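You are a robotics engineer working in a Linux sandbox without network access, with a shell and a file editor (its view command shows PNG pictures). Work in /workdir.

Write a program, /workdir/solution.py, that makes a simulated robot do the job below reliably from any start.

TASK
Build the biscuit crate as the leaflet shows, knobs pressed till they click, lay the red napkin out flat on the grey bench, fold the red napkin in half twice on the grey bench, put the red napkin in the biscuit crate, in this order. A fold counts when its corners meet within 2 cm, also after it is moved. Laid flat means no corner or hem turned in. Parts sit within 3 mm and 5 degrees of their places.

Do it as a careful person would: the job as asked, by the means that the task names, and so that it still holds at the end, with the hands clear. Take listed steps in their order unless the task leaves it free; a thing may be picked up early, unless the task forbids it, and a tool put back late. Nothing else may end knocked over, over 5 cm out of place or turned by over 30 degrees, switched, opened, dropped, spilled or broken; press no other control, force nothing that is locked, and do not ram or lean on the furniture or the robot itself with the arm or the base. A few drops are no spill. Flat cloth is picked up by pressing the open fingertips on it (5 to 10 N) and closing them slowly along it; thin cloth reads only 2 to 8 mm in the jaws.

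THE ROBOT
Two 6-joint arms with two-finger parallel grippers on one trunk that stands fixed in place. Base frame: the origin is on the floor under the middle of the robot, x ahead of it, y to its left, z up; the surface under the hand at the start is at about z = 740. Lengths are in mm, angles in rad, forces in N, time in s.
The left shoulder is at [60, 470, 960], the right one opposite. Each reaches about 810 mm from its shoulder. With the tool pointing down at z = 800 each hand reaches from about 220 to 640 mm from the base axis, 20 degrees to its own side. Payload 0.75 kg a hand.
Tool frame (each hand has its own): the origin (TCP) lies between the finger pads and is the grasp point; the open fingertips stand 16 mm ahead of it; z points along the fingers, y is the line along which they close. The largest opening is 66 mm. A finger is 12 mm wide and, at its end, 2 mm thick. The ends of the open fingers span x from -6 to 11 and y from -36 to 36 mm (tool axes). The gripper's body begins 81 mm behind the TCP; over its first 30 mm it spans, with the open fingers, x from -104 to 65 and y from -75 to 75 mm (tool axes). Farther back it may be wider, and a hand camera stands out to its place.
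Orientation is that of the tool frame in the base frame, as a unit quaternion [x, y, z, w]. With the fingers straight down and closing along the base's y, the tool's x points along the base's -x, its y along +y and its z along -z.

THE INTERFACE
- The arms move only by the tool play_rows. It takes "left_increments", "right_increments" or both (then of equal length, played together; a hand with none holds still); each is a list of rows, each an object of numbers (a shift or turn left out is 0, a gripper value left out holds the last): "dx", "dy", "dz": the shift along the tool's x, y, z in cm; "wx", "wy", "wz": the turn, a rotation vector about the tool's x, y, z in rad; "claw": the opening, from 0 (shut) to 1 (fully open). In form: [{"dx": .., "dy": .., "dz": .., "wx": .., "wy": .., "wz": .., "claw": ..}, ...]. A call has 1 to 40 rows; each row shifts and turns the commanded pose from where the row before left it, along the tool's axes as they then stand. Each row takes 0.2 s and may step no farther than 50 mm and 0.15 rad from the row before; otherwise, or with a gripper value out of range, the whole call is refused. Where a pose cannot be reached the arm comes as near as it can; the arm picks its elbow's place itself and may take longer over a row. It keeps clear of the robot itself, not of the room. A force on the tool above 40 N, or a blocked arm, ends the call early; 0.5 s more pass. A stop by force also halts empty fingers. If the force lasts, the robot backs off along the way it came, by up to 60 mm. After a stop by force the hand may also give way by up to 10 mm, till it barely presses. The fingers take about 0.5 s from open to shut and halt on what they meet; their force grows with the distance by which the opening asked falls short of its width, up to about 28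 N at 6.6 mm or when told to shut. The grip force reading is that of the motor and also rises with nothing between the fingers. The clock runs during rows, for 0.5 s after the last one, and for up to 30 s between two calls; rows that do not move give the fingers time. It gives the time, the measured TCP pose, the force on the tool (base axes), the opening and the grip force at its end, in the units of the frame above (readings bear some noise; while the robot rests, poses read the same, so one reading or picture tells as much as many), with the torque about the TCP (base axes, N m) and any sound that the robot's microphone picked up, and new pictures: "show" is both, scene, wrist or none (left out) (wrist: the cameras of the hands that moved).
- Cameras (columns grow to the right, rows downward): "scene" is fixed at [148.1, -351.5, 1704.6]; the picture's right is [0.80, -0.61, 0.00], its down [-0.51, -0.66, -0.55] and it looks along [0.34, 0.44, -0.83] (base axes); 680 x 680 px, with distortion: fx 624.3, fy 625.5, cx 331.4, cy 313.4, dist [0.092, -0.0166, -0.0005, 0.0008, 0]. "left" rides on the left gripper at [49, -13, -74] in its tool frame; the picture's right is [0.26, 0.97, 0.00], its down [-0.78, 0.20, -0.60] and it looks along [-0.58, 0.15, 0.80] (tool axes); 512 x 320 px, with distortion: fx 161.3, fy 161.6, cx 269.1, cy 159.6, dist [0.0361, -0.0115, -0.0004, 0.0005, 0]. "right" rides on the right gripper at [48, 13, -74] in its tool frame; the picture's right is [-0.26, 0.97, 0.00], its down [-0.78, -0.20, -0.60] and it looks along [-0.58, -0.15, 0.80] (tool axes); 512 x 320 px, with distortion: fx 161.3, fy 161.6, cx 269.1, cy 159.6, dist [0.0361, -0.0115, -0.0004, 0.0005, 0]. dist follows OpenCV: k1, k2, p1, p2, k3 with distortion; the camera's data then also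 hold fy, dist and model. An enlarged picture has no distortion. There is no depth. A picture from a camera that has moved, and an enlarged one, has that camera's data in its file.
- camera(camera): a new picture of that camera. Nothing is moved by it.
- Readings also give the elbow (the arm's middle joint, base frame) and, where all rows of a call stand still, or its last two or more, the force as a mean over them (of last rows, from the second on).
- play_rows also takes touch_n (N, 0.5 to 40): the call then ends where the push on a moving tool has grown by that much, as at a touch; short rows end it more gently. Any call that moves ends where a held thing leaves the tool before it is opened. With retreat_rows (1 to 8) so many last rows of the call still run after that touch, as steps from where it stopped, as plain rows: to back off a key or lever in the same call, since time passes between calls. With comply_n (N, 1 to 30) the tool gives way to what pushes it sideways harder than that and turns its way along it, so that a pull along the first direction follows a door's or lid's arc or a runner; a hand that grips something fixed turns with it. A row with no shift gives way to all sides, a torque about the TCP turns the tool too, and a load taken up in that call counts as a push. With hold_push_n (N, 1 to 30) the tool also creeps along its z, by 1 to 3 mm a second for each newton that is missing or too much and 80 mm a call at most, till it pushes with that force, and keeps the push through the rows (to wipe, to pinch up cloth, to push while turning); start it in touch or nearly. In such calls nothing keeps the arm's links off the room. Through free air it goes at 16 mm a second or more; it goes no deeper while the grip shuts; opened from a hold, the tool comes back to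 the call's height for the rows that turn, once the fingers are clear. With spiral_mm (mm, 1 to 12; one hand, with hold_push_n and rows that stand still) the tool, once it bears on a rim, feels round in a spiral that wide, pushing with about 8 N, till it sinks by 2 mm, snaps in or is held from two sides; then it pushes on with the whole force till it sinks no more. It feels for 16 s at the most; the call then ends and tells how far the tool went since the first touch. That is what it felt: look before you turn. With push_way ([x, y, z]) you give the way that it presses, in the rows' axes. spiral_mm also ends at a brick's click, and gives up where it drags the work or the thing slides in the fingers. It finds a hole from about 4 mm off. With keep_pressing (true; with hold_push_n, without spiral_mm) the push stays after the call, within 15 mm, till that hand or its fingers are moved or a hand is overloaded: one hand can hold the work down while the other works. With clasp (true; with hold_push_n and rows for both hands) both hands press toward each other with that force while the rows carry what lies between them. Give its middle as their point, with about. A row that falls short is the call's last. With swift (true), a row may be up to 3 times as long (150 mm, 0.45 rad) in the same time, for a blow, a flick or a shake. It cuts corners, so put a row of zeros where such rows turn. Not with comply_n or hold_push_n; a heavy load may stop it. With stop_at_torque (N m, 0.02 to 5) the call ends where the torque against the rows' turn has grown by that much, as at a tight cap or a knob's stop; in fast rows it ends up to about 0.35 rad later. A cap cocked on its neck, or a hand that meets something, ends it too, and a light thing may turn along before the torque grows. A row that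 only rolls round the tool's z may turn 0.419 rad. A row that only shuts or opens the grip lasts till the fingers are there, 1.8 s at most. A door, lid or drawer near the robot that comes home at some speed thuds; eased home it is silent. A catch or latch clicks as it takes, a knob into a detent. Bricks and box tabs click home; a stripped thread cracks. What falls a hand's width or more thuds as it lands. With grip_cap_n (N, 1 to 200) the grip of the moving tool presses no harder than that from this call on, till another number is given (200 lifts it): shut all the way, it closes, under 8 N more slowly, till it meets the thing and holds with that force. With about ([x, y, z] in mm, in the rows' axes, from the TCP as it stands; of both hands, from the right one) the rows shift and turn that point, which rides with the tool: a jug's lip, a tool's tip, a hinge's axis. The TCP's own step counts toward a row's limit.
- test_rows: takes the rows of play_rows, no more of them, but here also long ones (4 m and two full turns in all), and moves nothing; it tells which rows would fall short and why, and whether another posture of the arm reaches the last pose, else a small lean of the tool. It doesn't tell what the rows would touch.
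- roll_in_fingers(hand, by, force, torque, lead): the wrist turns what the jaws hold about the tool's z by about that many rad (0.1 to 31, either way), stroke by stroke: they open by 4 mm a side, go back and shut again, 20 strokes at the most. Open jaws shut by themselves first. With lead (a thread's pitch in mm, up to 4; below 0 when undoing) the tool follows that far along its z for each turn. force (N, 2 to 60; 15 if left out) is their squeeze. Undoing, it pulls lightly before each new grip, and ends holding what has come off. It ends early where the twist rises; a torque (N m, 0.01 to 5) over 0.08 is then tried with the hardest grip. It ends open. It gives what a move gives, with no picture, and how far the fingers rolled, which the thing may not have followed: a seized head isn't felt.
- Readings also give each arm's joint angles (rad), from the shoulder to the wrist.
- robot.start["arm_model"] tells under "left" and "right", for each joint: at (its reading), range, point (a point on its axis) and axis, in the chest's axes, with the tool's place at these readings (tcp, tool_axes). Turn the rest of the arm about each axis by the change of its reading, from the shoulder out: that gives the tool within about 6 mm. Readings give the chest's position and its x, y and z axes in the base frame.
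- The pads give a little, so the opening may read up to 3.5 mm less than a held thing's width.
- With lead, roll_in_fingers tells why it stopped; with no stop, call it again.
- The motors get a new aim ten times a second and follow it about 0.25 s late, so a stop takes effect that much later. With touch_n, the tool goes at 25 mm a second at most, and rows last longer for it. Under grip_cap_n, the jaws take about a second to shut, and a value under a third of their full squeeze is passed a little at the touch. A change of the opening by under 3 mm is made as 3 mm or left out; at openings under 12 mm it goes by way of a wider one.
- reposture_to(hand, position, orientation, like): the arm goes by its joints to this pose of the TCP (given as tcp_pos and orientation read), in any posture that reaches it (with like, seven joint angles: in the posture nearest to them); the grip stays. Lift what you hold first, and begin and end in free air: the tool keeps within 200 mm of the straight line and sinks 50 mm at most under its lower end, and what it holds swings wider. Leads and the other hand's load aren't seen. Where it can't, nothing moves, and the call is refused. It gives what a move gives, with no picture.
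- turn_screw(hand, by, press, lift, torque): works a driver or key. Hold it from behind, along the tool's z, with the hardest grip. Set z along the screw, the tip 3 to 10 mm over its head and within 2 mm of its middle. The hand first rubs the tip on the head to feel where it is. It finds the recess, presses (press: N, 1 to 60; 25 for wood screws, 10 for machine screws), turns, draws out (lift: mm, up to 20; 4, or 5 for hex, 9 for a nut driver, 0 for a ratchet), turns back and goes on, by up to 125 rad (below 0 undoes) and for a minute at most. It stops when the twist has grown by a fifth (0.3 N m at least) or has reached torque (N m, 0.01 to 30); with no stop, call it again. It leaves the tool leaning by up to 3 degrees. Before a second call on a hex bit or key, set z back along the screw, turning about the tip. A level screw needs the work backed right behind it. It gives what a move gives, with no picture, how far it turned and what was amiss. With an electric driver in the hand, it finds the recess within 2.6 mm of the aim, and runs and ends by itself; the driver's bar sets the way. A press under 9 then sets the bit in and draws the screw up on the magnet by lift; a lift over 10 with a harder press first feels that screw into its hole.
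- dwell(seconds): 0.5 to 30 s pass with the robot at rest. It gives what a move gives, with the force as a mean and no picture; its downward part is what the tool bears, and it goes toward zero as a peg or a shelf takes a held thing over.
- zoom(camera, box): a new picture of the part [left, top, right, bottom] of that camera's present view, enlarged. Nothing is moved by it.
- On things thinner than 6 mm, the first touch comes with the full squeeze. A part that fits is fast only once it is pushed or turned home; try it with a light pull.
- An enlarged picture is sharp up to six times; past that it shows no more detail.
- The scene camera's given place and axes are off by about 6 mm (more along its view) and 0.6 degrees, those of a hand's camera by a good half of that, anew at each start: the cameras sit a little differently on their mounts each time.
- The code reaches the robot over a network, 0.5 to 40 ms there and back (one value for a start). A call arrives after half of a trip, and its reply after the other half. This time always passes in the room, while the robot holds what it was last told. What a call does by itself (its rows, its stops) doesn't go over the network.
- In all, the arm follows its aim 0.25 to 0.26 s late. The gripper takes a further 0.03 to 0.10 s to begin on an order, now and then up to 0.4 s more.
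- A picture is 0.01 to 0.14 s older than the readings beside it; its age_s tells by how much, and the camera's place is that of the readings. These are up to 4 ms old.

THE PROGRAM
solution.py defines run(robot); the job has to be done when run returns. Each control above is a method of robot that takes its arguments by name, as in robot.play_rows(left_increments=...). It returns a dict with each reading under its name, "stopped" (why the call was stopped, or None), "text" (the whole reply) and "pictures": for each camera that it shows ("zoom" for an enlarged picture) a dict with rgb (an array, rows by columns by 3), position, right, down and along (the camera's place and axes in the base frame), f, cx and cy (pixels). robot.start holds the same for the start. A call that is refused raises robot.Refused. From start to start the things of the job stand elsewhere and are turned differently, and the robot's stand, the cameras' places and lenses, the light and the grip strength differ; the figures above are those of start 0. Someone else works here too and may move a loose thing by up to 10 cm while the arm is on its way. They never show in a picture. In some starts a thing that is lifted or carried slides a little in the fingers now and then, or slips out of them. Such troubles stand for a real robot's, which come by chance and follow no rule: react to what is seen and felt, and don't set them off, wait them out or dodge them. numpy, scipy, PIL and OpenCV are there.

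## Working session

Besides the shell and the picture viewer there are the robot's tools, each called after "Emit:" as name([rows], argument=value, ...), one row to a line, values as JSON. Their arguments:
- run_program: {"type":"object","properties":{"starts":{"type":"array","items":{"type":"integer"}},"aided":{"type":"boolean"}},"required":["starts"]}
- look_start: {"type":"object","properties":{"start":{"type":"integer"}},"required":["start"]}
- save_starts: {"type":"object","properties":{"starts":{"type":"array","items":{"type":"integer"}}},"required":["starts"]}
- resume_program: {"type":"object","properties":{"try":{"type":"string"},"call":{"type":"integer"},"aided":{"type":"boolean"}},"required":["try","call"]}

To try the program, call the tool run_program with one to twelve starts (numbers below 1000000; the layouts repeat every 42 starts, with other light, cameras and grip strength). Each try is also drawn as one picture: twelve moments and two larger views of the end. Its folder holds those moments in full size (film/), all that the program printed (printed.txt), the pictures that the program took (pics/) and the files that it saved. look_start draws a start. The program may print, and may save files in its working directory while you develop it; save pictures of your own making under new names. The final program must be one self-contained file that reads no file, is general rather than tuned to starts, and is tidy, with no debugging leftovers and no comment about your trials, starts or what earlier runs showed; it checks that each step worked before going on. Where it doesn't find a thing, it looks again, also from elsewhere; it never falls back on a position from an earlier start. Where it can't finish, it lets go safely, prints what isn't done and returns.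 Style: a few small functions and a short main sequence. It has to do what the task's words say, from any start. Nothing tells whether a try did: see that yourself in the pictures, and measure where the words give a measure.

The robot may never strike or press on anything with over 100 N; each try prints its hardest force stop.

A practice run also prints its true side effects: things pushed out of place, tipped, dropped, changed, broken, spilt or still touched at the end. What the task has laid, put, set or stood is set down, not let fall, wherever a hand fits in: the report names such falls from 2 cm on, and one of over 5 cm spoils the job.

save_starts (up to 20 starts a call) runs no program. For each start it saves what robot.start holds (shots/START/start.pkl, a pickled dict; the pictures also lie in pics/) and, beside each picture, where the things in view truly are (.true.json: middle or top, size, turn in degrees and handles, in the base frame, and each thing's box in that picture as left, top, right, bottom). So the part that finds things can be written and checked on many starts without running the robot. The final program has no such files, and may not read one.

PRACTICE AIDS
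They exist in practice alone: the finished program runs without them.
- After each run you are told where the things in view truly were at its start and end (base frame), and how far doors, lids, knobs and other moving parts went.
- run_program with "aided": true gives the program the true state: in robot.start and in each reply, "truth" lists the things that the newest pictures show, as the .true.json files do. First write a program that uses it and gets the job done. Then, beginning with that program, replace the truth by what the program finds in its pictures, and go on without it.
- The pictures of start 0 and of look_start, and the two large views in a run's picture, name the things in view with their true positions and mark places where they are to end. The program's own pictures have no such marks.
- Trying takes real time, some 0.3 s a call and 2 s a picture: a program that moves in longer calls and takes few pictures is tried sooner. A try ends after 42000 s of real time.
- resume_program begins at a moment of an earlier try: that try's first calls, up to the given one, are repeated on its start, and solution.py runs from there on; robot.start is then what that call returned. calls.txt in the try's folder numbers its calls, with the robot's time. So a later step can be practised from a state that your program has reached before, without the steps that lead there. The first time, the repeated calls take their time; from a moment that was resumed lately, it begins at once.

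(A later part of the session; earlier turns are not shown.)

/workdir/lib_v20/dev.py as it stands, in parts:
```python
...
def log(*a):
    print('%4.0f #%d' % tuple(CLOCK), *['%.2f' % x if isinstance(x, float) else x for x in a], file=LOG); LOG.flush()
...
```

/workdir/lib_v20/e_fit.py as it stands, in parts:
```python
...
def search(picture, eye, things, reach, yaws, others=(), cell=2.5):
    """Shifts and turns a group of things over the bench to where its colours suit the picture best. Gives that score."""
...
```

View /workdir/tmp/m.jpg

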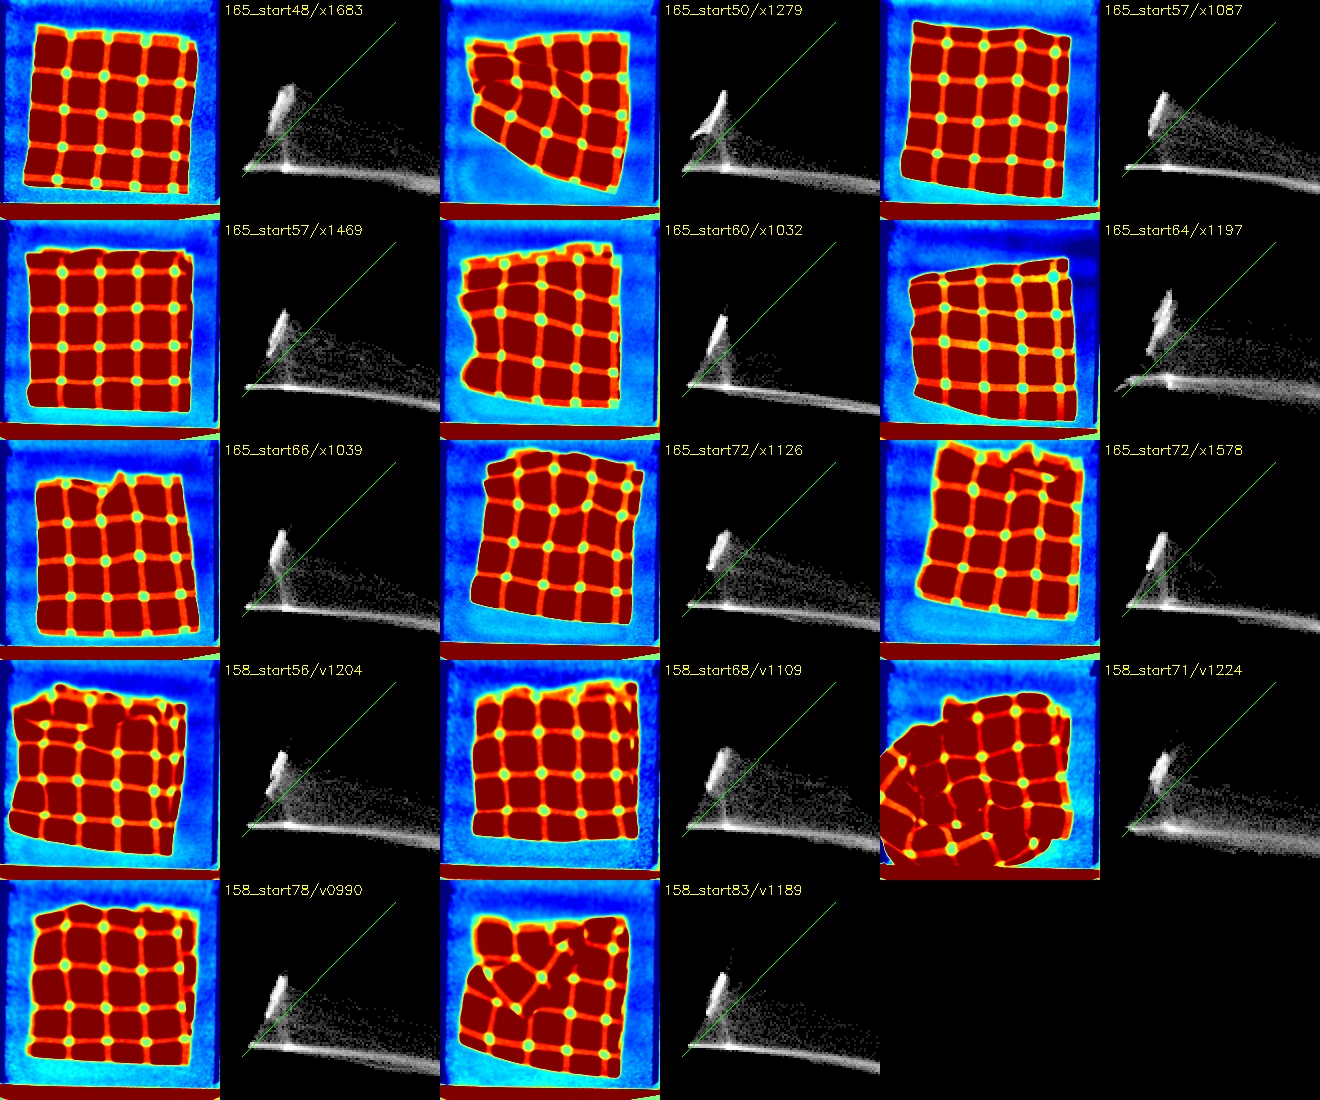

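```bash
cd /workdir && cat > tmp/nt.py <<'E'
import sys,glob,re
rows=[]
for d in sorted(sum((glob.glob('runs/%s_*'%a) for a in sys.argv[2:]),[])):
    last=None; seen=set()
    for l in open(d+'/log.txt'):
        m=re.search(r'#(\d+)\s+gaps (\S+) (\[.*\])',l)
        if m: prev=last and last[0]; last=(m.group(2),sorted(eval(m.group(3))),m.group(1))
        if 'NEAT' in l and last[0]==sys.argv[1] and (prev!=last[0] or len(sys.argv[1])>5):
            g=last[1][1] if last[0]=='laid2' else last[1][-1]
            rows.append((g,'%3d %s#%s %s'%(g,d[5:],last[2],re.sub(' +',' ',l[l.index('NEAT')+7:-1]))))
for r in sorted(rows): print(r[1])
E
python3 tmp/nt.py laid4 158 165; echo; python3 tmp/nt.py laid2 158 165; echo;  python3 tmp/nt.py stroked 158 165
```

```text
  6 165_start57#1391 [6.9 7.6 9.6 9.8] squares 21 regular 21 [4.1 5.8 7.4 7.6 8.3 8.7]
 11 158_start78#922 [2.2 5.1 5.2 6. ] squares 18 regular 16 [ 2. 2.4 2.6 2.8 9.6 10.8]
 13 158_start78#877 [0.2 5.7 6.2 7.7] squares 17 regular 16 [ 1.8 1.9 2.3 2.4 2.9 11. ]
 13 165_start50#1114 [ 3. 7.7 8.1 12.7] squares 16 regular 16 [2.9 3.7 3.8 4.3 5. 5.7]
 14 158_start71#1100 [ 4.8 7.2 10.3 14.7] squares 17 regular 17 [2.1 2.9 3.2 3.4 5.1 6.8]
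 14 158_start83#1121 [ 5.9 9.9 10.4 11.4] squares 18 regular 18 [3.3 3.3 5.3 5.7 6. 8.3]
 14 165_start50#1201 [ 7.4 8.4 8.8 10.9] squares 16 regular 16 [3. 3.4 4.1 4.2 5. 5.4]
 15 158_start71#1156 [ 6.5 8.3 10.4 10.5] squares 19 regular 18 [ 2.6 3.1 3.6 6.3 7.8 20.3]
 15 165_start66#902 [-3.8 6.8 8.1 15.8] squares 13 regular 10 [ 5.7 6.4 7.3 9.5 13.1 16.9]
 15 165_start66#961 [-2.4 0.7 7.3 16.3] squares 15 regular 13 [ 4.8 5. 5.3 8. 9.6 14. ]
 16 165_start57#1009 [-0.7 8.2 11.4 13.4] squares 17 regular 17 [3.5 3.6 4.1 4.8 5.5 5.9]
 16 165_start72#1048 [ 1.1 8.1 9.3 12.2] squares 16 regular 16 [2.2 2.5 2.9 3. 3.6 4. ]
 17 158_start68#1029 [ 2.4 7.3 8.6 15.5] squares 17 regular 17 [3.6 3.7 3.8 4.1 5.1 5.2]
 17 158_start83#1072 [4. 6. 7. 8.] squares 18 regular 16 [ 5.4 6.1 6.7 6.9 11. 16.7]
 17 165_start64#1119 [ 6.2 13.1 13.4 17.3] squares 16 regular 16 [2.5 2.5 2.6 3.2 3.4 5.1]
 18 165_start57#1342 [ 3.9 7.9 10.8 11.9] squares 21 regular 19 [ 3.5 7. 7.5 8.7 9.1 18.1]
 18 165_start57#960 [-0.9 6.1 12.6 13.6] squares 19 regular 17 [ 4.7 4.9 5.6 6.8 9.1 11.7]
 19 158_start68#980 [ 0. 6.9 8.2 15.1] squares 16 regular 16 [3.2 4.1 5. 5.9 6.7 7.2]
 19 165_start48#1593 [ 5.3 6.3 10.5 14.3] squares 17 regular 16 [ 3.4 3.6 3.8 4.5 5.6 10.2]
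 19 165_start64#1066 [ 8.1 14.2 16. 17.1] squares 17 regular 17 [3.3 3.4 3.4 3.6 3.9 4.3]
 19 165_start72#995 [ 2.8 7.3 7.8 11.2] squares 18 regular 18 [3.3 3.4 3.5 4.1 7.8 7.9]
 21 165_start72#1500 [-2.1 5.6 6.9 8.6] squares 16 regular 16 [3.4 3.4 3.5 3.7 3.8 6.5]
 22 158_start56#1091 [ 2.2 6.7 8.2 10.6] squares 16 regular 16 [3. 3.1 3.2 4.9 5. 6. ]
 22 158_start56#1136 [ 1.3 8.6 9.3 11.4] squares 17 regular 17 [2.7 3.2 3.4 4. 4.5 6.2]
 22 165_start60#893 [0. 5. 6.5 8.5] squares 16 regular 16 [3.3 3.8 5. 5.2 5.8 6.4]
 24 165_start48#1533 [ 5.3 7.8 10.4 16.8] squares 17 regular 15 [ 4.6 4.7 5. 7.8 12.3 15.3]
 24 165_start60#942 [3.1 4. 5.1 9.1] squares 16 regular 16 [2.7 2.9 4.2 5. 5. 5.2]
 24 165_start72#1447 [0.5 5.5 6. 8. ] squares 16 regular 16 [3.4 3.7 4.1 4.2 4.3 7.4]
 25 158_start47#1203 [-3.9 1.1 7.6 7.6] squares 16 regular 16 [2.6 2.8 3. 3.1 3.3 5.2]
 26 158_start74#916 [ 0.9 4.8 8.5 13.5] squares 16 regular 16 [2.9 3.1 3.5 3.5 3.8 3.9]
 27 158_start78#1380 [3.6 5.6 6.1 9.1] squares 16 regular 16 [1.9 2.1 2.4 2.7 2.8 3.6]
 28 165_start53#1325 [ 2.7 8. 8. 10.7] squares 18 regular 16 [ 4.4 5.7 7.4 8.1 10. 19.2]
 31 165_start64#1567 [ 4.1 11. 11.4 19.8] squares 14 regular 14 [4.2 4.6 5. 5.5 6.5 8.8]
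 32 158_start68#1388 [ 5.2 7. 9.1 21. ] squares 17 regular 16 [ 5.3 6.7 6.8 7.4 8.1 10.1]
 35 165_start53#1023 [0.7 6.6 6.8 9.9] squares 18 regular 16 [ 3.9 5.1 5.3 6.6 14.4 20.8]
 37 165_start48#1208 [ 3.2 7.8 12.6 14.1] squares 14 regular 12 [ 4.7 4.8 5.3 5.7 9.5 12.2]
 39 158_start71#788 [ 3.3 3.4 4.3 10.3] squares 13 regular 12 [ 5. 5.9 6.9 8.5 8.5 12.6]
 40 165_start60#1455 [ 6. 6.6 7.1 18.6] squares 15 regular 15 [2.3 3. 3.5 3.5 5.1 5.3]
 42 165_start79#1395 [-9.2 3.5 11.9 32.1] squares 17 regular 17 [3.3 3.6 4.5 6. 6.8 8.5]
 64 165_start66#1444 [-0.3 16.9 19.7 21.5] squares 17 regular 13 [ 7. 8.5 12.3 12.5 19.3 20.4]
157 165_start79#1105 [-1.4 7.5 9.8 11.9] squares 15 regular 10 [ 8.2 9.2 11.3 14.3 15.2 18. ]

  2 158_start83#1015 [ 5.2 7.2 9.9 11.9] squares 32 regular 32 [3.9 4. 4.2 4.3 5.1 5.5]
  3 158_start74#864 [ 6.5 6.5 9. 10. ] squares 32 regular 32 [3.4 3.5 3.7 3.9 3.9 4.3]
  3 165_start66#830 [ 3.5 5.5 10.6 13.6] squares 35 regular 35 [4.7 4.7 4.7 4.8 5.8 6.5]
  4 158_start45#875 [ 3. 6. 8. 10.] squares 32 regular 32 [3.5 3.5 4. 4.2 4.7 4.9]
  4 158_start78#826 [ 5.2 7.2 9.1 11.1] squares 32 regular 32 [3.5 3.6 3.7 3.9 4.1 4.4]
  4 165_start57#1274 [4.5 4.5 8.3 9.3] squares 34 regular 33 [4.3 4.5 5. 5.1 8.1 9.6]
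  5 158_start71#720 [5.1 5.1 8.7 9.7] squares 33 regular 33 [3.5 3.8 4.3 4.8 4.9 7.5]
  5 158_start78#1321 [ 3.5 7.5 9.5 11.5] squares 32 regular 32 [3.1 3.5 3.8 4. 4. 4.4]
  6 158_start45#1334 [ 6.5 6.5 9.8 12.8] squares 32 regular 32 [3.5 3.6 3.8 3.9 4. 4.1]
  6 158_start56#1023 [ 4. 5. 10. 12.] squares 36 regular 36 [4. 4.4 4.9 6.6 6.8 7.4]
  6 158_start68#1327 [ 6.2 8.2 13.4 15.4] squares 32 regular 32 [4. 4.2 4.4 4.4 4.5 4.8]
  6 165_start60#824 [ 5.5 5.5 12. 12. ] squares 32 regular 32 [3.2 3.7 3.8 3.8 3.8 4.2]
  7 158_start47#1146 [ 5.5 6.5 9. 10. ] squares 32 regular 32 [3.4 3.4 3.6 3.8 4.8 5.7]
  7 165_start48#1481 [ 6.3 7.3 10.1 12.1] squares 35 regular 35 [4. 4.2 5.6 5.7 5.8 6.2]
  7 165_start79#1037 [ 3.7 5.7 11. 13. ] squares 33 regular 33 [3.6 4.1 4.5 5. 5. 6.6]
  9 165_start72#935 [ 4.1 5.1 12.1 13.1] squares 34 regular 34 [3.4 3.9 4.1 4.3 5.9 7.1]
 10 165_start48#1155 [ 3.6 6.6 8.4 16.4] squares 33 regular 32 [3.7 3.8 3.8 4.6 5.8 9.8]
 11 158_start68#921 [ 5. 7. 11.2 12.2] squares 35 regular 35 [4.1 4.3 6. 7.3 7.8 8.7]
 11 165_start53#1270 [ 4.5 6.5 9.3 11.3] squares 34 regular 34 [4.2 4.3 4.3 5.1 7.5 9. ]
 11 165_start53#972 [ 5.5 6.5 11. 13. ] squares 32 regular 32 [3.2 3.2 3.3 3.4 4.3 4.5]
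 11 165_start57#909 [ 4.6 4.6 10.4 11.4] squares 32 regular 32 [3.4 3.5 3.9 4.1 4.6 5.9]
 12 158_start71#1034 [ 3. 6.5 8.1 10.1] squares 32 regular 32 [3.3 3.3 3.4 3.9 4. 5. ]
 13 165_start50#1035 [ 2.9 6.5 6.5 19.5] squares 31 regular 29 [ 5.6 5.7 6.8 7.7 10.1 10.5]
 15 165_start60#1389 [ 0.5 4.5 11.1 15.2] squares 32 regular 32 [3.7 3.7 3.9 4.4 5.5 6.5]
 16 165_start64#1512 [ 2.5 5.5 14. 15. ] squares 33 regular 33 [4.7 4.8 4.9 5.8 6.2 7.2]
 18 165_start66#1389 [ 2.2 7. 18.2 25.2] squares 31 regular 29 [ 5.1 5.6 5.7 6.2 11.3 15.4]
 19 165_start72#1392 [ 4.8 7.8 8.8 11.9] squares 32 regular 32 [3.7 4.4 4.4 4.9 5.7 5.7]
 22 165_start79#1328 [ 3.3 6.3 14.7 18.7] squares 34 regular 32 [ 6.3 6.6 7.6 8.1 10.9 12.3]
 23 165_start64#1007 [ 4.5 6.6 14. 22. ] squares 30 regular 28 [5.1 5.9 6. 6.5 9.5 9.9]
 25 158_start74#1200 [ 5.8 5.8 11.4 13.4] squares 36 regular 36 [5.9 6.1 7. 7. 7.9 8.9]
 31 158_start61#947 [ 2.9 5.8 8.6 15.6] squares 36 regular 33 [ 7.2 8.1 8.4 10.5 11.9 18. ]

 12 165_start66#1034 [-8.9 1.8 5.1 6.1] squares 16 regular 16 [2.6 3.2 3.4 4.1 4.4 5.5]
 13 165_start57#1464 [4. 7.5 7.8 9.5] squares 22 regular 21 [ 5.9 5.9 6.4 7.7 7.7 10.5]
 16 165_start57#1082 [0.1 2. 7.2 8.1] squares 17 regular 17 [2.2 2.2 2.3 4.6 4.8 6.9]
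 19 165_start48#1678 [3.3 5.3 6.8 6.8] squares 16 regular 16 [1.8 1.9 2. 2.3 2.6 3.4]
 19 165_start50#1274 [-5.5 0. 2. 4.7] squares 15 regular 9 [ 9.2 11.2 11.3 15.1 15.5 16.4]
 20 158_start83#1190 [-18.3 1.3 3.6 7.7] squares 13 regular 12 [ 5.1 5.9 6.2 6.3 7.9 10. ]
 20 165_start72#1121 [-1.5 0.7 4.6 6.6] squares 17 regular 16 [ 2.7 2.7 4. 4. 5.1 10.7]
 22 165_start60#1027 [-18. 0.5 1.6 3.1] squares 15 regular 13 [ 4.2 4.4 7.6 8.3 9.1 10.8]
 22 165_start64#1192 [-22.8 3.2 4. 6.1] squares 16 regular 15 [3.8 4.1 4.5 4.6 5.7 9.7]
 24 158_start78#991 [-3.5 0.5 6.2 7.2] squares 19 regular 17 [5.8 7.6 8.3 8.5 9.5 9.8]
 26 165_start72#1573 [-7.2 -6.5 4.4 6. ] squares 15 regular 15 [2.5 2.9 2.9 3.2 4.2 5.8]
 37 158_start68#1110 [-9. 1.5 3.7 5.5] squares 17 regular 17 [3.8 4.2 4.5 4.5 6.2 7.3]
 46 158_start56#1205 [-14.8 0.1 10.6 21.7] squares 16 regular 13 [ 5.6 6.6 7.3 9.8 14.6 15.8]
228 158_start71#1225 [-14.3 1.3 4.5 26.8] squares 16 regular 10 [11.4 12. 12.1 12.4 14.6 19.9]
```

```bash
cd /workdir; ls; wc -l lib/*.py; cat mk.sh; cat exp/full.py
```

```text
exp
exp0.py
fake.py
last.sh
lastn.sh
lg.sh
lib
lib_v1
lib_v10
lib_v11
lib_v12
lib_v13
lib_v14
lib_v15
lib_v16
lib_v17
lib_v18
lib_v19
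lib_v2
lib_v20
lib_v3
lib_v4
lib_v5
lib_v6
lib_v7
lib_v8
lib_v9
lk.py
load.py
lr.sh
mk.sh
mock.py
montage.py
pics
runs
shots
show.py
solution.py
start0
strip.py
sub.py
t1.py
t10.py
t11.py
t12.py
t13.py
t14.py
t15.py
t16.py
t17.py
t18.py
t19.py
t2.py
t20.py
t21.py
t22.py
t23.py
t24.py
t25.py
t26.py
t27.py
t28.py
t29.py
t3.py
t30.py
t31.py
t32.py
t33.py
t34.py
t35.py
t36.py
t4.py
t40.py
t41.py
t42.py
t43.py
t5.py
t6.py
t7.py
t8.py
t9.py
tmp
    81 lib/a_geom.py
    38 lib/base0.py
    84 lib/c_eye.py
    65 lib/d_shape.py
   122 lib/dev.py
   178 lib/e_fit.py
    35 lib/f_parts.py
   302 lib/g_arm.py
   122 lib/h_cell.py
    30 lib/i_find.py
   279 lib/j_crate.py
   341 lib/k_knobs.py
   196 lib/l_napkin.py
   306 lib/m_hold.py
   224 lib/n_flat.py
   276 lib/o_fold.py
    87 lib/p_main.py
  2766 total
#!/bin/bash
# usage: mk.sh exp-file
cd /workdir; cat lib/[a-z]_*.py lib/dev.py "$@" > solution.py; python3 -c "import ast;ast.parse(open('solution.py').read())"


PATIENCE = 2300.0; P['oracle'] = 27; PEEK[0] = False
_build = build_crate
def build_crate(cell):
    try: _build(cell)
    except (Failed, cell.robot.Refused) as e:
        log('BUILD FAILED', e); print('BUILD FAILED', e); free_hands(cell)
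def peeking(f):
    def g(*a):
        PEEK[0] = True
        try: return f(*a)
        finally: PEEK[0] = False
    return g
def extra(cell, middle, floor, tag):
    arm = cell.right; target = np.r_[middle[:2], BENCH]
    for el in (88, 62):
        T = aimed(arm, target, 400, heading(arm.shoulder - target), el)
        if arm.posture(T) is None: log('extra: no reach', el); continue
        arm.swing(T); arm.grip(OPENING, 1)
        if floor: look_with(cell, arm, target, 140, floor)
        picture, eye = cell.views([target + block([-90, 90], [-90, 90], [0])], [arm], False)[0]
        t = nap(cell.robot, 'extra', 'right')
        pickle.dump(dict(rgb=picture.rgb, f=picture.f, centre=picture.centre, eye=eye.T, white=picture.white, middle=target, half=110, floor=floor, base=cell.base.T, truth=t), open('x%04d_%s%d.pkl' % (CLOCK[1], tag, el), 'wb'))
def press_fold(cell):
    corners = laid_corners(cell, 4)
    for _ in range(3):
        if np.linalg.norm(TIP_AT - loose_corner(corners)[0]) > 50:
            draw_near(cell.right, corners, TIP_AT - loose_corner(corners)[0])
            corners = laid_corners(cell, 4)
    pat(cell.right, *loose_corner(corners))
    extra(cell, corners.mean(0), 0, 'bench')
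lay_double, fold_again, press_fold, put_in = map(peeking, (lay_double, fold_again, press_fold, put_in))
_tidy = tidy_in_crate
def tidy_in_crate(cell):
    try: peeking(_tidy)(cell)
    finally: extra(cell, cell.base.T[:3, 3], FLOOR + 3, 'crate')
    log('STOWED'); print('stowed', CLOCK)
    if CLOCK[0] < PATIENCE - 450: raise Failed('once more')
```

```bash
cd /workdir; cat lib/m_hold.py lib/n_flat.py
```

```text
# ---------------------------------------------------------------- holding the napkin
# A stance is a tool pose as six numbers that can be blended: the place of the fingertips,
# the hand's lean (a level rotation vector) and its turn about the upright (degrees).

TIPS = frame([3.75, 0, TIP])             # the middle of the fingers' ends, in the tool's frame
HOVER = BENCH + 115
BRINK = 256.0                            # fingertips are set down beyond this, clear of the bench's edge
LEANS = np.arange(-0.72, 0.73, 0.08)
DEPTH = 30.0                             # how much of a single hem a hand takes
GRIPS = {1: 2.0, 2: 2.3, 4: 3.0}         # the opening that holds so many layers without creasing them


def side_of(arm):
    return 1 if arm.side == "left" else -1


def tipped(toward, angle):
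    """The lean that takes the hand's body toward a level direction."""
    return angle * np.cross(Z, toward)[:2]


def posed(stance):
    return frame(stance[:3], rotation([*stance[3:5], 0]) @ pointing_down(stance[5])) @ inv(TIPS)


def within_roll(arm, point, yaw, limit=180):
    """The turn about the upright as the wrist has to reach it, with the hand at a point."""
    waist = heading(point - arm.shoulder)
    return waist + np.clip(wrap(yaw - waist), -limit, limit)


def stance_of(arm):
    axes, point = arm.goal[:3, :3], (arm.goal @ TIPS)[:3, 3]
    lean = unit(np.cross(-Z, axes[:, 2])) * np.arccos(np.clip(-axes[2, 2], -1, 1))
    return np.r_[point, lean[:2], within_roll(arm, point, heading(-rotation(-lean) @ axes[:, 0]))]


def moved(stance, by):
    return stance + np.r_[by, 0, 0, 0]


def eased(arm, stance):
    """The stance with the hand leaning back toward its shoulder as far as the arm needs."""
    def effort(tilt):
        q = arm.posture(posed(stance + tilt * back))
        return np.inf if q is None else strain(q) + 3 * tilt ** 2
    back = np.r_[0, 0, 0, np.cross(level(heading(stance[:3] - arm.shoulder)), Z)]
    return stance + min(np.arange(0, 1.4, 0.06), key=effort) * back


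def holding(arm, point, inward, lean=(0, 0)):
    """A stance with the fingertips at a point and the inner finger toward a heading."""
    return eased(arm, np.r_[point, lean, within_roll(arm, np.array(point), inward - 90 * arm.inner, 160)])


def at_height(arm, height):
    now = stance_of(arm)
    return eased(arm, moved(now, (BENCH + height - now[2]) * Z))


def unblocked(arms):
    """After a stop: cloth that shifts in the fingers is no reason to break off, but anything else is."""
    arm = next(iter(arms))
    if "left the tool" not in arm.stopped:
        raise Failed("a hand has met something")
    return arm


def glide(routes, step=14.0, rest=1, width=None, **options):
    """Takes one or both hands through their stances, in step with each other."""
    paths = {arm: [stance_of(arm)] for arm in routes}
    for stops in zip(*routes.values()):
        changes = [np.abs(stop - path[-1]) for stop, path in zip(stops, paths.values())]
        count = 1 + int(max(max(np.linalg.norm(d[:3]) / step, np.hypot(*d[3:5]) / 0.08, d[5] / 6) for d in changes))
        for stop, path in zip(stops, paths.values()):
            path += list(np.linspace(path[-1], stop, count + 1)[1:])
    paths = {arm: [posed(s) for s in path[1:] + path[-1:] * rest] for arm, path in paths.items()}
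    while not play(paths, width, **options):
        arm = unblocked(paths)
        done = np.argmin([np.linalg.norm(gap(arm.pose, T)[:3]) for T in paths[arm]])
        paths = {arm: path[done:] for arm, path in paths.items()}


def bear(arms, force):
    """Has the fingertips, which rest on something, press on it with this force."""
    aims = {}
    for arm in arms:
        start, arm.goal = arm.aim, shifted(arm.goal, (arm.pose[2, 3] - arm.goal[2, 3]) * Z)
        arm.aims([arm.goal], False)
        step = gap(start, arm.leaning(-force * Z))
        aims[arm] = [nudged(start, k * step) for k in (0, 0.25, 0.5, 0.75, 1, 1)]
    send({arm: [arm.goal] for arm in arms}, aims)


def come_near(stances, width):
    glide({arm: [moved(stance, 12 * Z)] for arm, stance in stances.items()}, width=width)
    for arm in stances:
        arm.settle()


def touch(stances):
    """Sets the fingertips down afresh, wherever they stand."""
    glide({arm: [moved(stance_of(arm), max(stance[2] + 7 - stance_of(arm)[2], 0) * Z), moved(stance, 7 * Z), moved(stance, -5 * Z)]
           for arm, stance in stances.items()}, 3, 2)


def lift_off(arms, height, **options):
    for arm in arms:
        arm.trim = np.zeros(6)
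    glide({arm: [moved(stance_of(arm), k ** 1.6 * height * Z) for k in np.linspace(0.2, 1, 6)] for arm in arms}, rest=0, **options)


def back_off(arms, height=100):
    glide({arm: [at_height(arm, max(height, stance_of(arm)[2] - BENCH))] for arm in arms}, 20, 0)


def footing(cell, arm, spot, inward, opening, inners=(1, -1), leans=LEANS, floor=0.0):
    """The easiest way to set both fingertips on the bench round a spot, in line with a heading:
    its cost, the stance, and which finger is ahead."""
    hand, ways = hand_points(opening), [(np.inf, None, 0)]
    for inner, lean in itertools.product(inners, leans if spot[0] - abs(level(inward)[0]) * opening / 2 > BRINK else ()):
        stance = np.r_[spot[:2], BENCH + floor + 2 + 5 * abs(lean), lean * level(inward)[:2], within_roll(arm, spot, inward - 90 * inner)]
        cost = 4 * lean ** 2 + column(arm, posed(stance), HOVER)[0]
        clear = all(between_hands(shifted(posed(stance), up * Z), cell.other(arm).goal) > 8 for up in (0, 55, 115))
        if cost < ways[-1][0] and clear and cell.room_over(apply(posed(stance), hand[hand[:, 2] < -5])) > 8:
            ways.append((cost, stance, inner))
    return ways[-1]


def tilted(arm, stance, slope):
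    """The stance with the inner fingertip raised and the outer one lowered."""
    return stance + np.r_[0, 0, 0, tipped(-arm.inner * level(stance[5] + 90), slope), 0]


def tip_height(arm, finger):
    """How high the inner (1) or the outer (-1) fingertip is."""
    return apply(arm.pose @ TIPS, finger * arm.inner * (arm.width / 2 + 1) * Y)[2]


def straddle(stances, opening, layers):
    """Presses the outer fingertip of each hand on the bench and the inner one on the cloth, having felt how high each is.
    Gives how much higher the inner one is set."""
    come_near(stances, opening)
    touch({arm: tilted(arm, stance, (3 + 0.7 * layers) / opening) for arm, stance in stances.items()})
    bench = {arm: tip_height(arm, -1) for arm in stances}
    stances = {arm: moved(stance, (bench[arm] - BENCH) * Z) for arm, stance in stances.items()}
    touch({arm: tilted(arm, stance, (0.7 * layers - 2.5) / opening) for arm, stance in stances.items()})
    rises = {arm: np.clip(tip_height(arm, 1) - bench[arm] + (0.7 if layers == 1 else -0.25), 0, 7) for arm in stances}
    touch({arm: tilted(arm, stance, rises[arm] / opening) for arm, stance in stances.items()})
    bear(stances, {1: 6, 2: 14, 4: 10}[layers])
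    log('  straddle', *[np.array([bench[a] - BENCH, rises[a] - 0.7, tip_height(a, -1) - bench[a], tip_height(a, 1) - bench[a]]) for a in stances])
    return rises


def set_jaws(arms, width, only=None):
    """Works the fingers, or only those of some hands, while the hands stay as they are.
    Cloth that shifts in the fingers may stop this and end the hands' push, which is then given again."""
    goals, aims = {arm: [arm.goal] for arm in arms}, {arm: arm.aim for arm in arms}
    hold = lambda rows, jaws: send(goals, {arm: [arm.aim] + [aims[arm]] * rows for arm in arms}, width, jaws, grip_cap_n=200)
    jaws = list(only or arms)
    for _ in range(3):
        if not jaws or hold(1, jaws):
            return
        log('   jaws stopped', width, [arm.width for arm in arms])
        hold(2, [])
        jaws = [arm for arm in jaws if abs(arm.width - max(width, 2)) > 3]


def gather(rises, opening, layers):
    """Nearly shuts each hand with both fingertips kept down, while it drifts toward the inner one."""
    starts = {arm: (tilted(arm, stance_of(arm), -rise / opening), arm.trim) for arm, rise in rises.items()}
    drift, narrowest, last = (0.25, 0.55 * opening, 14) if layers == 1 else (0.5, 10, 7)
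    pose = lambda arm, w: posed(moved(tilted(arm, starts[arm][0], rises[arm] / max(w, narrowest)),
                                      (opening - w) * drift * arm.inner * level(starts[arm][0][5] + 90)))
    for _ in range(4):
        widths = np.r_[np.arange(max(arm.width for arm in rises) - 4, last + 2, -4), last]
        for arm in rises:
            arm.trim = starts[arm][1]
        if play({arm: [pose(arm, w) for w in widths] for arm in rises}, widths, False, grip_cap_n=200) or "force" in arm.stopped:
            return


def clamp(arms, width):
    """Shuts the hands on the cloth. A fold that stands across the jaws is let loose once, so that it tips over."""
    set_jaws(arms, width)
    log('  clamp', [(arm.width, arm.squeeze) for arm in arms])
    for arm in arms:
        if arm.width > max(width, 2) + 4:
            log('  JAM', arm.side, arm.width)
            set_jaws(arms, min(arm.width + 5, OPENING), [arm])
            set_jaws(arms, width, [arm])


def nip(stances, opening, layers):
    """Presses the open fingertips on the cloth and shuts them slowly, so that a ridge rises between them."""
    come_near(stances, opening)
    touch(stances)
    bear(stances, 6)
    for width in np.arange(opening - 4, 12, -4):
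        set_jaws(stances, width)
    clamp(stances, GRIPS[layers])
    w = [arm.width for arm in stances] #D
    lift_off(stances, 30, grip_cap_n=2 + 3 * layers)
    log('  PINCHED', w, [arm.width for arm in stances], [arm.squeeze for arm in stances])


def scoop(cell, hems, depth=DEPTH, layers=1, inners=None, leans=None):
    """Takes the napkin by a place on its edge for each hand (given with the heading into the cloth): one finger pins it,
    the other slides in over the bench and pushes the edge up against the first. False if an edge is not there."""
    opening = min(depth + 16, OPENING)

    def plan(arm, point, inners):
        inward = hems[arm][1]
        spot = point + (depth + 1 - opening / 2) * level(inward)
        cost, stance, arm.inner = footing(cell, arm, spot, inward, opening, inners, leans[arm] if leans else LEANS)
        log('  plan', arm.side, cost, stance, arm.inner)
        return stance

    stances = {arm: plan(arm, hems[arm][0], [inners[arm]] if inners else (1, -1)) for arm in hems}
    if any(stance is None for stance in stances.values()):
        return False
    for arm, stance in stances.items():
        swing_over(arm, posed(stance), HOVER)
    glide({arm: [moved(stance, 55 * Z)] for arm, stance in stances.items()}, 20, 2, OPENING)
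    edges = {arm: look_with(cell, arm, hem[0], 60).edge(*hem) for arm, hem in hems.items()}
    log('  edges', *hems.values(), *edges.values())
    stances = {arm: None if edge is None else plan(arm, edge, [arm.inner]) for arm, edge in edges.items()}
    if any(stance is None for stance in stances.values()):
        back_off(hems)
        return False
    gather(straddle(stances, opening, layers), opening, layers)
    peek(hems, 'g', 28)
    if layers > 1:
        bear(hems, 6)
    clamp(hems, GRIPS[layers])
    w = [arm.width for arm in hems] #D
    lift_off(hems, 24, grip_cap_n=2 + 3 * layers)
    log('  SCOOPED', depth, w, [arm.width for arm in hems], [arm.squeeze for arm in hems])
    peek(hems, 'up')
    return True


def pluck(cell, arm, spot, floor=0.0):
    """Pinches the napkin up from above. False if the hand cannot get there."""
    ways = (footing(cell, arm, spot, inward, 34, floor=floor) for inward in cell.chance.uniform(0, 180, 4))
    _, stance, arm.inner = min(ways, key=lambda way: way[0])
    if stance is None:
        return False
    swing_over(arm, posed(stance), HOVER + 10 * floor)
    nip({arm: stance}, 34, 1)
    return True


def got_hold(*arms):
    """Whether each of the hands feels cloth between its fingers. If not, they let go."""
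    if all(arm.squeeze > 0.25 for arm in arms):
        return True
    let_go(*arms)
    return False


def let_go(*arms):
    """Opens the hands just over the bench, so that what they hold springs out flat."""
    if any(stance_of(arm)[2] > BENCH + 45 for arm in arms):
        glide({arm: [at_height(arm, 28)] for arm in arms}, 10)
    any(play({arm: [arm.goal] * 3 for arm in arms}, 60, grip_cap_n=200) for _ in range(2))
    back_off(arms)


def roll_out(arms, ahead, far, opening=50.0, clear=100):
    """Opens the hands low over the bench while the rear finger goes on toward a heading and tips the held hem over."""
    shares, paths = np.array([0.1, 0.25, 0.45, 0.7, 1, 1]), {}
    widths = 5 + (opening - 5) * np.minimum(1.5 * shares, 1)
    for arm in arms:
        front = arm.goal[:3, 1] * (arm.goal[:3, 1] @ level(ahead)) * [1, 1, 0]
        paths[arm] = [posed(eased(arm, moved(stance_of(arm), k * (far * level(ahead) + 6 * Z) + w / 2 * front))) for k, w in zip(shares, widths)]
    while not play(paths, widths, grip_cap_n=200):
        unblocked(arms)
        paths, widths = {arm: path[-3:] for arm, path in paths.items()}, widths[-3:]
    back_off(arms, clear)


def slide(routes, force=1.5):
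    """Sets the shut fingertips of one or both hands on the napkin, and draws it along through their stances."""
    for arm, route in routes.items():
        swing_over(arm, posed(route[0]), HOVER)
    firsts = {arm: route[0] for arm, route in routes.items()}
    come_near(firsts, 0)
    touch(firsts)
    bear(routes, force)
    glide({arm: [moved(stance, (stance_of(arm)[2] - route[0][2]) * Z) for stance in route[1:]] for arm, route in routes.items()}, 7)
    lift_off(routes, 40)
    back_off(routes)


def stroke(stances, hover=HOVER):
    """Smooths corners down, given a stance on the tip of each: the shut fingertips come out along the diagonal and sink on to the tip."""
    at = lambda arm, back, up: moved(stances[arm], back * arm.inner * level(stances[arm][5] + 90) + up * Z)
    for arm in stances:
        swing_over(arm, posed(at(arm, 42, 0)), hover)
    come_near({arm: at(arm, 42, 0) for arm in stances}, 0)
    glide({arm: [at(arm, back, up) for back, up in ((42, 6), (22, 4), (8, 1), (4, -2))] for arm in stances}, 5)
    lift_off(stances, 40)
    back_off(stances, hover - BENCH)


# ---------------------------------------------------------------- laying the napkin flat

MIDDLE = np.array([450, 0, BENCH + 1])   # where the napkin is laid out and folded
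SPAN = SIDE - 2 * DEPTH + 2              # how far apart the hands are when they hold the two ends of a hem


def by_corner(T):
    """The places on a corner's two hems where it can be taken, each with the heading into the cloth."""
    return [(apply(T, (DEPTH - 1) * hem), heading(T[:3, :3] @ inward)) for hem, inward in ((X, Y), (Y, X))]


def hardship(cell, arm, hem, inners=(1, -1)):
    return footing(cell, arm, hem[0] + (DEPTH / 2 - 7) * level(hem[1]), hem[1], DEPTH + 16, inners)[0]


def take_best(cell, offers, depth=DEPTH):
    """Of offers (cost, arm, place on the napkin's edge), takes the one that is easiest. Gives the arm, or None."""
    offers = sorted(((cost + cell.chance.uniform(0, 0.7) + 5 * sum(np.linalg.norm(hem[0] - spot) < 25 for spot in cell.missed), arm, hem)
                     for cost, arm, hem in offers), key=lambda offer: offer[0])
    rated = [(cost + hardship(cell, arm, hem), arm, hem) for cost, arm, hem in offers[:24]]
    cost, arm, hem = min(rated, key=lambda offer: offer[0], default=(np.inf, None, None))
    log('take best', cost, arm and arm.side, hem)
    if cost < 9:
        taken = scoop(cell, {arm: hem}, depth) and got_hold(arm)
        cell.missed = [] if taken else cell.missed[-3:] + [hem[0]]
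        return arm if taken else None


def corner_offers(corners, arms):
    return [(50 * max(differs - 0.13, 0), arm, hem) for differs, T in corners for hem in by_corner(T) for arm in arms]


def rim_offers(look, arms, away_from):
    """Places on the napkin's outline: the cheapest are those on a hem, far from a given point."""
    rim = look.rim()
    far = np.array([np.linalg.norm(point - away_from) for point, _, _ in rim])
    return [(4.5 - 2 * hemlike + (far.max() - d) / 30, arm, (point, inward)) for (point, inward, hemlike), d in zip(rim, far) for arm in arms]


def side_offers(look, tail, arm):
    """Places on the outline of the trailed napkin, about a third of a hem's length from its end."""
    for point, inward, hemlike in look.rim():
        far = np.linalg.norm(point - tail)
        if 80 < far < 150:
            yield abs(far - 112) / 25 + 4 * (1 - hemlike), arm, (point, inward)


def trail(arm, start, end, twist=0.0):
    """Lifts the napkin till it hangs free from one hand, and lowers it on a slope from one place to another,
    so that its lowest corner lies open behind."""
    start, end, now = np.r_[start, BENCH], np.r_[end, BENCH], stance_of(arm)
    x, y, facing = min(now[0], 590), now[1], now[5] + 90 * arm.inner
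    stops = [x, max(y, -400), BENCH + 200], [x, max(y, -380), BENCH + 445], [x, max(y, min(start[1], -190)), BENCH + 445]
    stances = [holding(arm, stop, facing) for stop in stops]
    arm.inner, inward = -side_of(arm), heading(start - end) + twist
    glide({arm: stances + [holding(arm, start + 445 * Z, inward)]}, 22, 5)
    nap(arm.robot, 'hung')
    glide({arm: [holding(arm, start + k * (end - start) + up * Z, inward) for k, up in ((0.25, 385), (0.6, 270), (1, 120))]})


def put_aside(cell):
    """Sees to it that the napkin is out of the crate's way, at the far right of the bench."""
    for _ in range(8):
        look = find_napkin(cell, (480, -270))
        nap(cell.robot, 'aside')
        log('in lane', np.sum(look.points[:, 0] < 535) * DOT ** 2, look.area)
        if np.sum(look.points[:, 0] < 535) * DOT ** 2 < 300:
            return
        arm = take_best(cell, corner_offers(look.corners(), [cell.right]) + rim_offers(look, [cell.right], look.points.mean(0)))
        if arm:
            trail(arm, (632, -215), (640, -410))
            let_go(arm)
    raise Failed("the napkin is in the crate's way")


def abreast(cell):
    """How each hand's inner finger has to point for the hands to stand side by side without twisting what they hold."""
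    turned = wrap(90 - heading(stance_of(cell.left) - stance_of(cell.right)))
    return {arm: np.clip(stance_of(arm)[5] + turned + 44 * side_of(arm), -146, 146) - 44 * side_of(arm) + 90 * arm.inner for arm in cell.arms}


def hands_apart(cell):
    return np.linalg.norm((stance_of(cell.left) - stance_of(cell.right))[:3])


def draw_out(cell, span, unsure=None):
    """Hangs the napkin from both hands in front of the bench, and draws it on to the bench over the edge, which wipes it open.
    A hand that may have either hem of its corner is turned toward the other hand."""
    inwards = {arm: -75 * side_of(arm) if arm is unsure else inward for arm, inward in abreast(cell).items()}
    route = lambda *stops: {arm: [holding(arm, [x, side_of(arm) * span / 2, BENCH + up], inward) for x, up in stops] for arm, inward in inwards.items()}
    log('lay out', span, [round(wrap(v)) for v in inwards.values()])
    back_off(cell.arms, 130)
    glide(route((380, 345), (210, 345)), 24, 2)
    nap(cell.robot, 'hang2')
    glide(route((210, 150), (260, 80)), 18)
    glide(route((400, 45), (540, 34), (602, 24)))


def lay_out(cell, span=SPAN, unsure=None):
    draw_out(cell, span, unsure)
    roll_out(cell.arms, 0, 24, 32)


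def by_the_tail(cell, other):
    """With the hem beside the opposite corner in the other hand, the napkin hangs with a neighbouring corner lowest.
    Drawn out, it shows that corner, and the other hand takes it. False if no corner lies open there."""
    log('span')
    draw_out(cell, min(hands_apart(cell) + 8, 300))
    nap(cell.robot, 'tri')
    let_go(other)
    for _ in range(2):
        look = look_over(cell, other, (400, 0))
        apex = look.points[np.argmin(look.points[:, 0])]
        near = [(differs, T) for differs, T in look.corners() if T[0, 3] < min(apex[0] + 45, 450)]
        log('apex', apex, [(round(d, 2), T[:2, 3].round()) for d, T in near])
        if take_best(cell, corner_offers(near, [other]) + (rim_offers(look, [other], apex + 400 * X) if apex[0] < 410 else [])):
            return True
    return False


def next_corner(cell, holder):
    """With one corner in a hand, trails the napkin over the bench and gets a neighbouring corner into the other hand.
    Where the first hand turns out to hold no corner, the other takes over by the trailing end. Gives the hand that was first, or None."""
    for _ in range(7):
        other, side = cell.other(holder), side_of(holder)
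        park(other)
        trail(holder, (320, -150 * side), (575, 205 * side), cell.chance.uniform(-40, 40))
        nap(cell.robot, 'kite')
        look, head = look_over(cell, other, (420, -20 * side), 210), stance_of(holder)[:3] * [1, 1, 0] + BENCH * Z
        if look.area < 0.1 * SIDE ** 2 or np.linalg.norm(look.points - head, axis=1).min() > 130:
            break
        tail = look.points[np.argmax((look.points - head) @ [-0.6, -0.8 * side, 0])]
        length, corners = np.linalg.norm(tail - head), [(c, np.linalg.norm(c[1][:3, 3] - head)) for c in look.corners()]
        flanks = [c for c, far in corners if c[0] < 0.165 and 170 < far < min(length - 70, 275)]
        log('KITE', length, tail, [(round(c[0], 2), round(far)) for c, far in corners], 'flanks', len(flanks), 'hems', 1)
        if length <= 335:
            offers = corner_offers([c for c, far in corners if far > 170], [other]) + rim_offers(look, [other], head + 100 * Z)
            if not any(take_best(cell, offers) for _ in range(2)):
                break
            let_go(holder)
            holder = other
        elif take_best(cell, corner_offers(flanks, [other])) or take_best(cell, side_offers(look, tail, other)) and by_the_tail(cell, other):
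            return holder
    let_go(holder)


def pluck_up(cell, look, floor=0.0):
    """Pinches the napkin somewhere well inside its outline. Gives the arm, or None."""
    inside = MAP[cv2.erode(np.uint8(look.mask), disc(22)) > 0]
    spot = cell.chance.choice(inside if len(inside) else look.points)
    arm = cell.left if spot[1] > 0 else cell.right
    return arm if pluck(cell, arm, spot, floor) and got_hold(arm) else None


def hem_hold(cell, arm, inner, look, corners, end, toward, inward):
    """Where a hand takes a hem by one end: next to a corner that lies open, or else well away from it.
    Gives a cost, whether it is next to the corner, and the place."""
    outline = look.outline()
    ways = [(4.0, False, (outline[np.argmin(np.linalg.norm(outline - end - 80 * unit(toward - end), axis=1))], inward))]
    for differs, T in corners:
        if np.linalg.norm(T[:3, 3] - end) < 50 and abs(wrap(heading(T[:, 0]) - inward, 90)) < 25:
            ways += [(25 * max(differs - 0.12, 0) + abs(wrap(hold[1] - inward)) / 90, True, hold) for hold in by_corner(T)]
    return min(((cost + hardship(cell, arm, hold, [inner]), at_corner, hold) for cost, at_corner, hold in ways), key=lambda way: way[0])


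def lay_anew(cell, look):
    """Takes a napkin that lies fairly open by its near or its far hem, and lays it out again."""
    box, corners, offers = look.box(), look.corners(), []
    for ends, inners in itertools.product((box[[3, 0]], box[[2, 1]]), ((-1, 1), (1, 1), (-1, -1))):
        inward = heading(box.mean(0) - ends.mean(0))
        costs, at_corners, holds = zip(*(hem_hold(cell, arm, inner, look, corners, *pair, inward)
                                         for arm, inner, pair in zip(cell.arms, inners, (ends, ends[::-1]))))
        if np.linalg.norm(holds[0][0] - holds[1][0]) > (218 if sum(inners) else 166):
            offers.append((sum(costs) + cell.chance.uniform(0, 2), all(at_corners), holds, inners))
    cost, by_corners, holds, inners = min(offers, key=lambda offer: offer[0], default=(np.inf, False, None, None))
    log('take hem', cost, by_corners, holds, inners, [round(o[0], 1) for o in offers], [(round(d, 2), T[:2, 3].round()) for d, T in corners])
    if cost < 16 and scoop(cell, dict(zip(cell.arms, holds)), inners=dict(zip(cell.arms, inners))) and got_hold(*cell.arms):
        lay_out(cell, SPAN if by_corners else hands_apart(cell) + 6)


def open_up(cell, look):
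    """Gets two neighbouring corners of a crumpled or folded napkin into the hands, and lays it out."""
    holder = take_best(cell, corner_offers(look.corners(), cell.arms) + rim_offers(look, cell.arms, look.points.mean(0)))
    holder = holder or pluck_up(cell, look)
    holder = holder and next_corner(cell, holder)
    if holder:
        lay_out(cell, unsure=holder)


def in_place(corners):
    """Whether the napkin lies about square to the robot, where both hands can take it by the middle."""
    return np.all(np.abs(corners.mean(0) - MIDDLE)[:2] < 40) and abs(heading(corners[1] - corners[0])) < 14


def smooth(cell, corners):
    """Strokes the corners of the open napkin down, two at a time."""
    for pair in (corners[[3, 0]], corners[[2, 1]]):
        stances = {}
        for arm, corner in zip(cell.arms, pair):
            _, stance, arm.inner = footing(cell, arm, corner, heading(corners.mean(0) - corner), 0)
            stances.update({} if stance is None else {arm: stance})
        if stances:
            stroke(stances)


def lay_flat(cell):
    """Works on the napkin, however it lies, till it is flat. Gives its corners."""
    near = (520, -150)
    while cell.has_time():
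        look, near = find_napkin(cell, near), MIDDLE
        nap(cell.robot, 'round')
        if len(look.squares()) > 61 and in_place(look.box()):
            lies_flat(look) #D
            smooth(cell, look.box())
            look = find_napkin(cell, MIDDLE)
            nap(cell.robot, 'smooth')
            if lies_flat(look) and in_place(look.box()):
                checkpoint(cell, 'flat')
                return look.box()
        cell.layings = (cell.layings + 1) % 6 if look.area > 0.62 * SIDE ** 2 else 0
        (lay_anew if cell.layings else open_up)(cell, look)
    raise Failed("the napkin is not laid flat")
```

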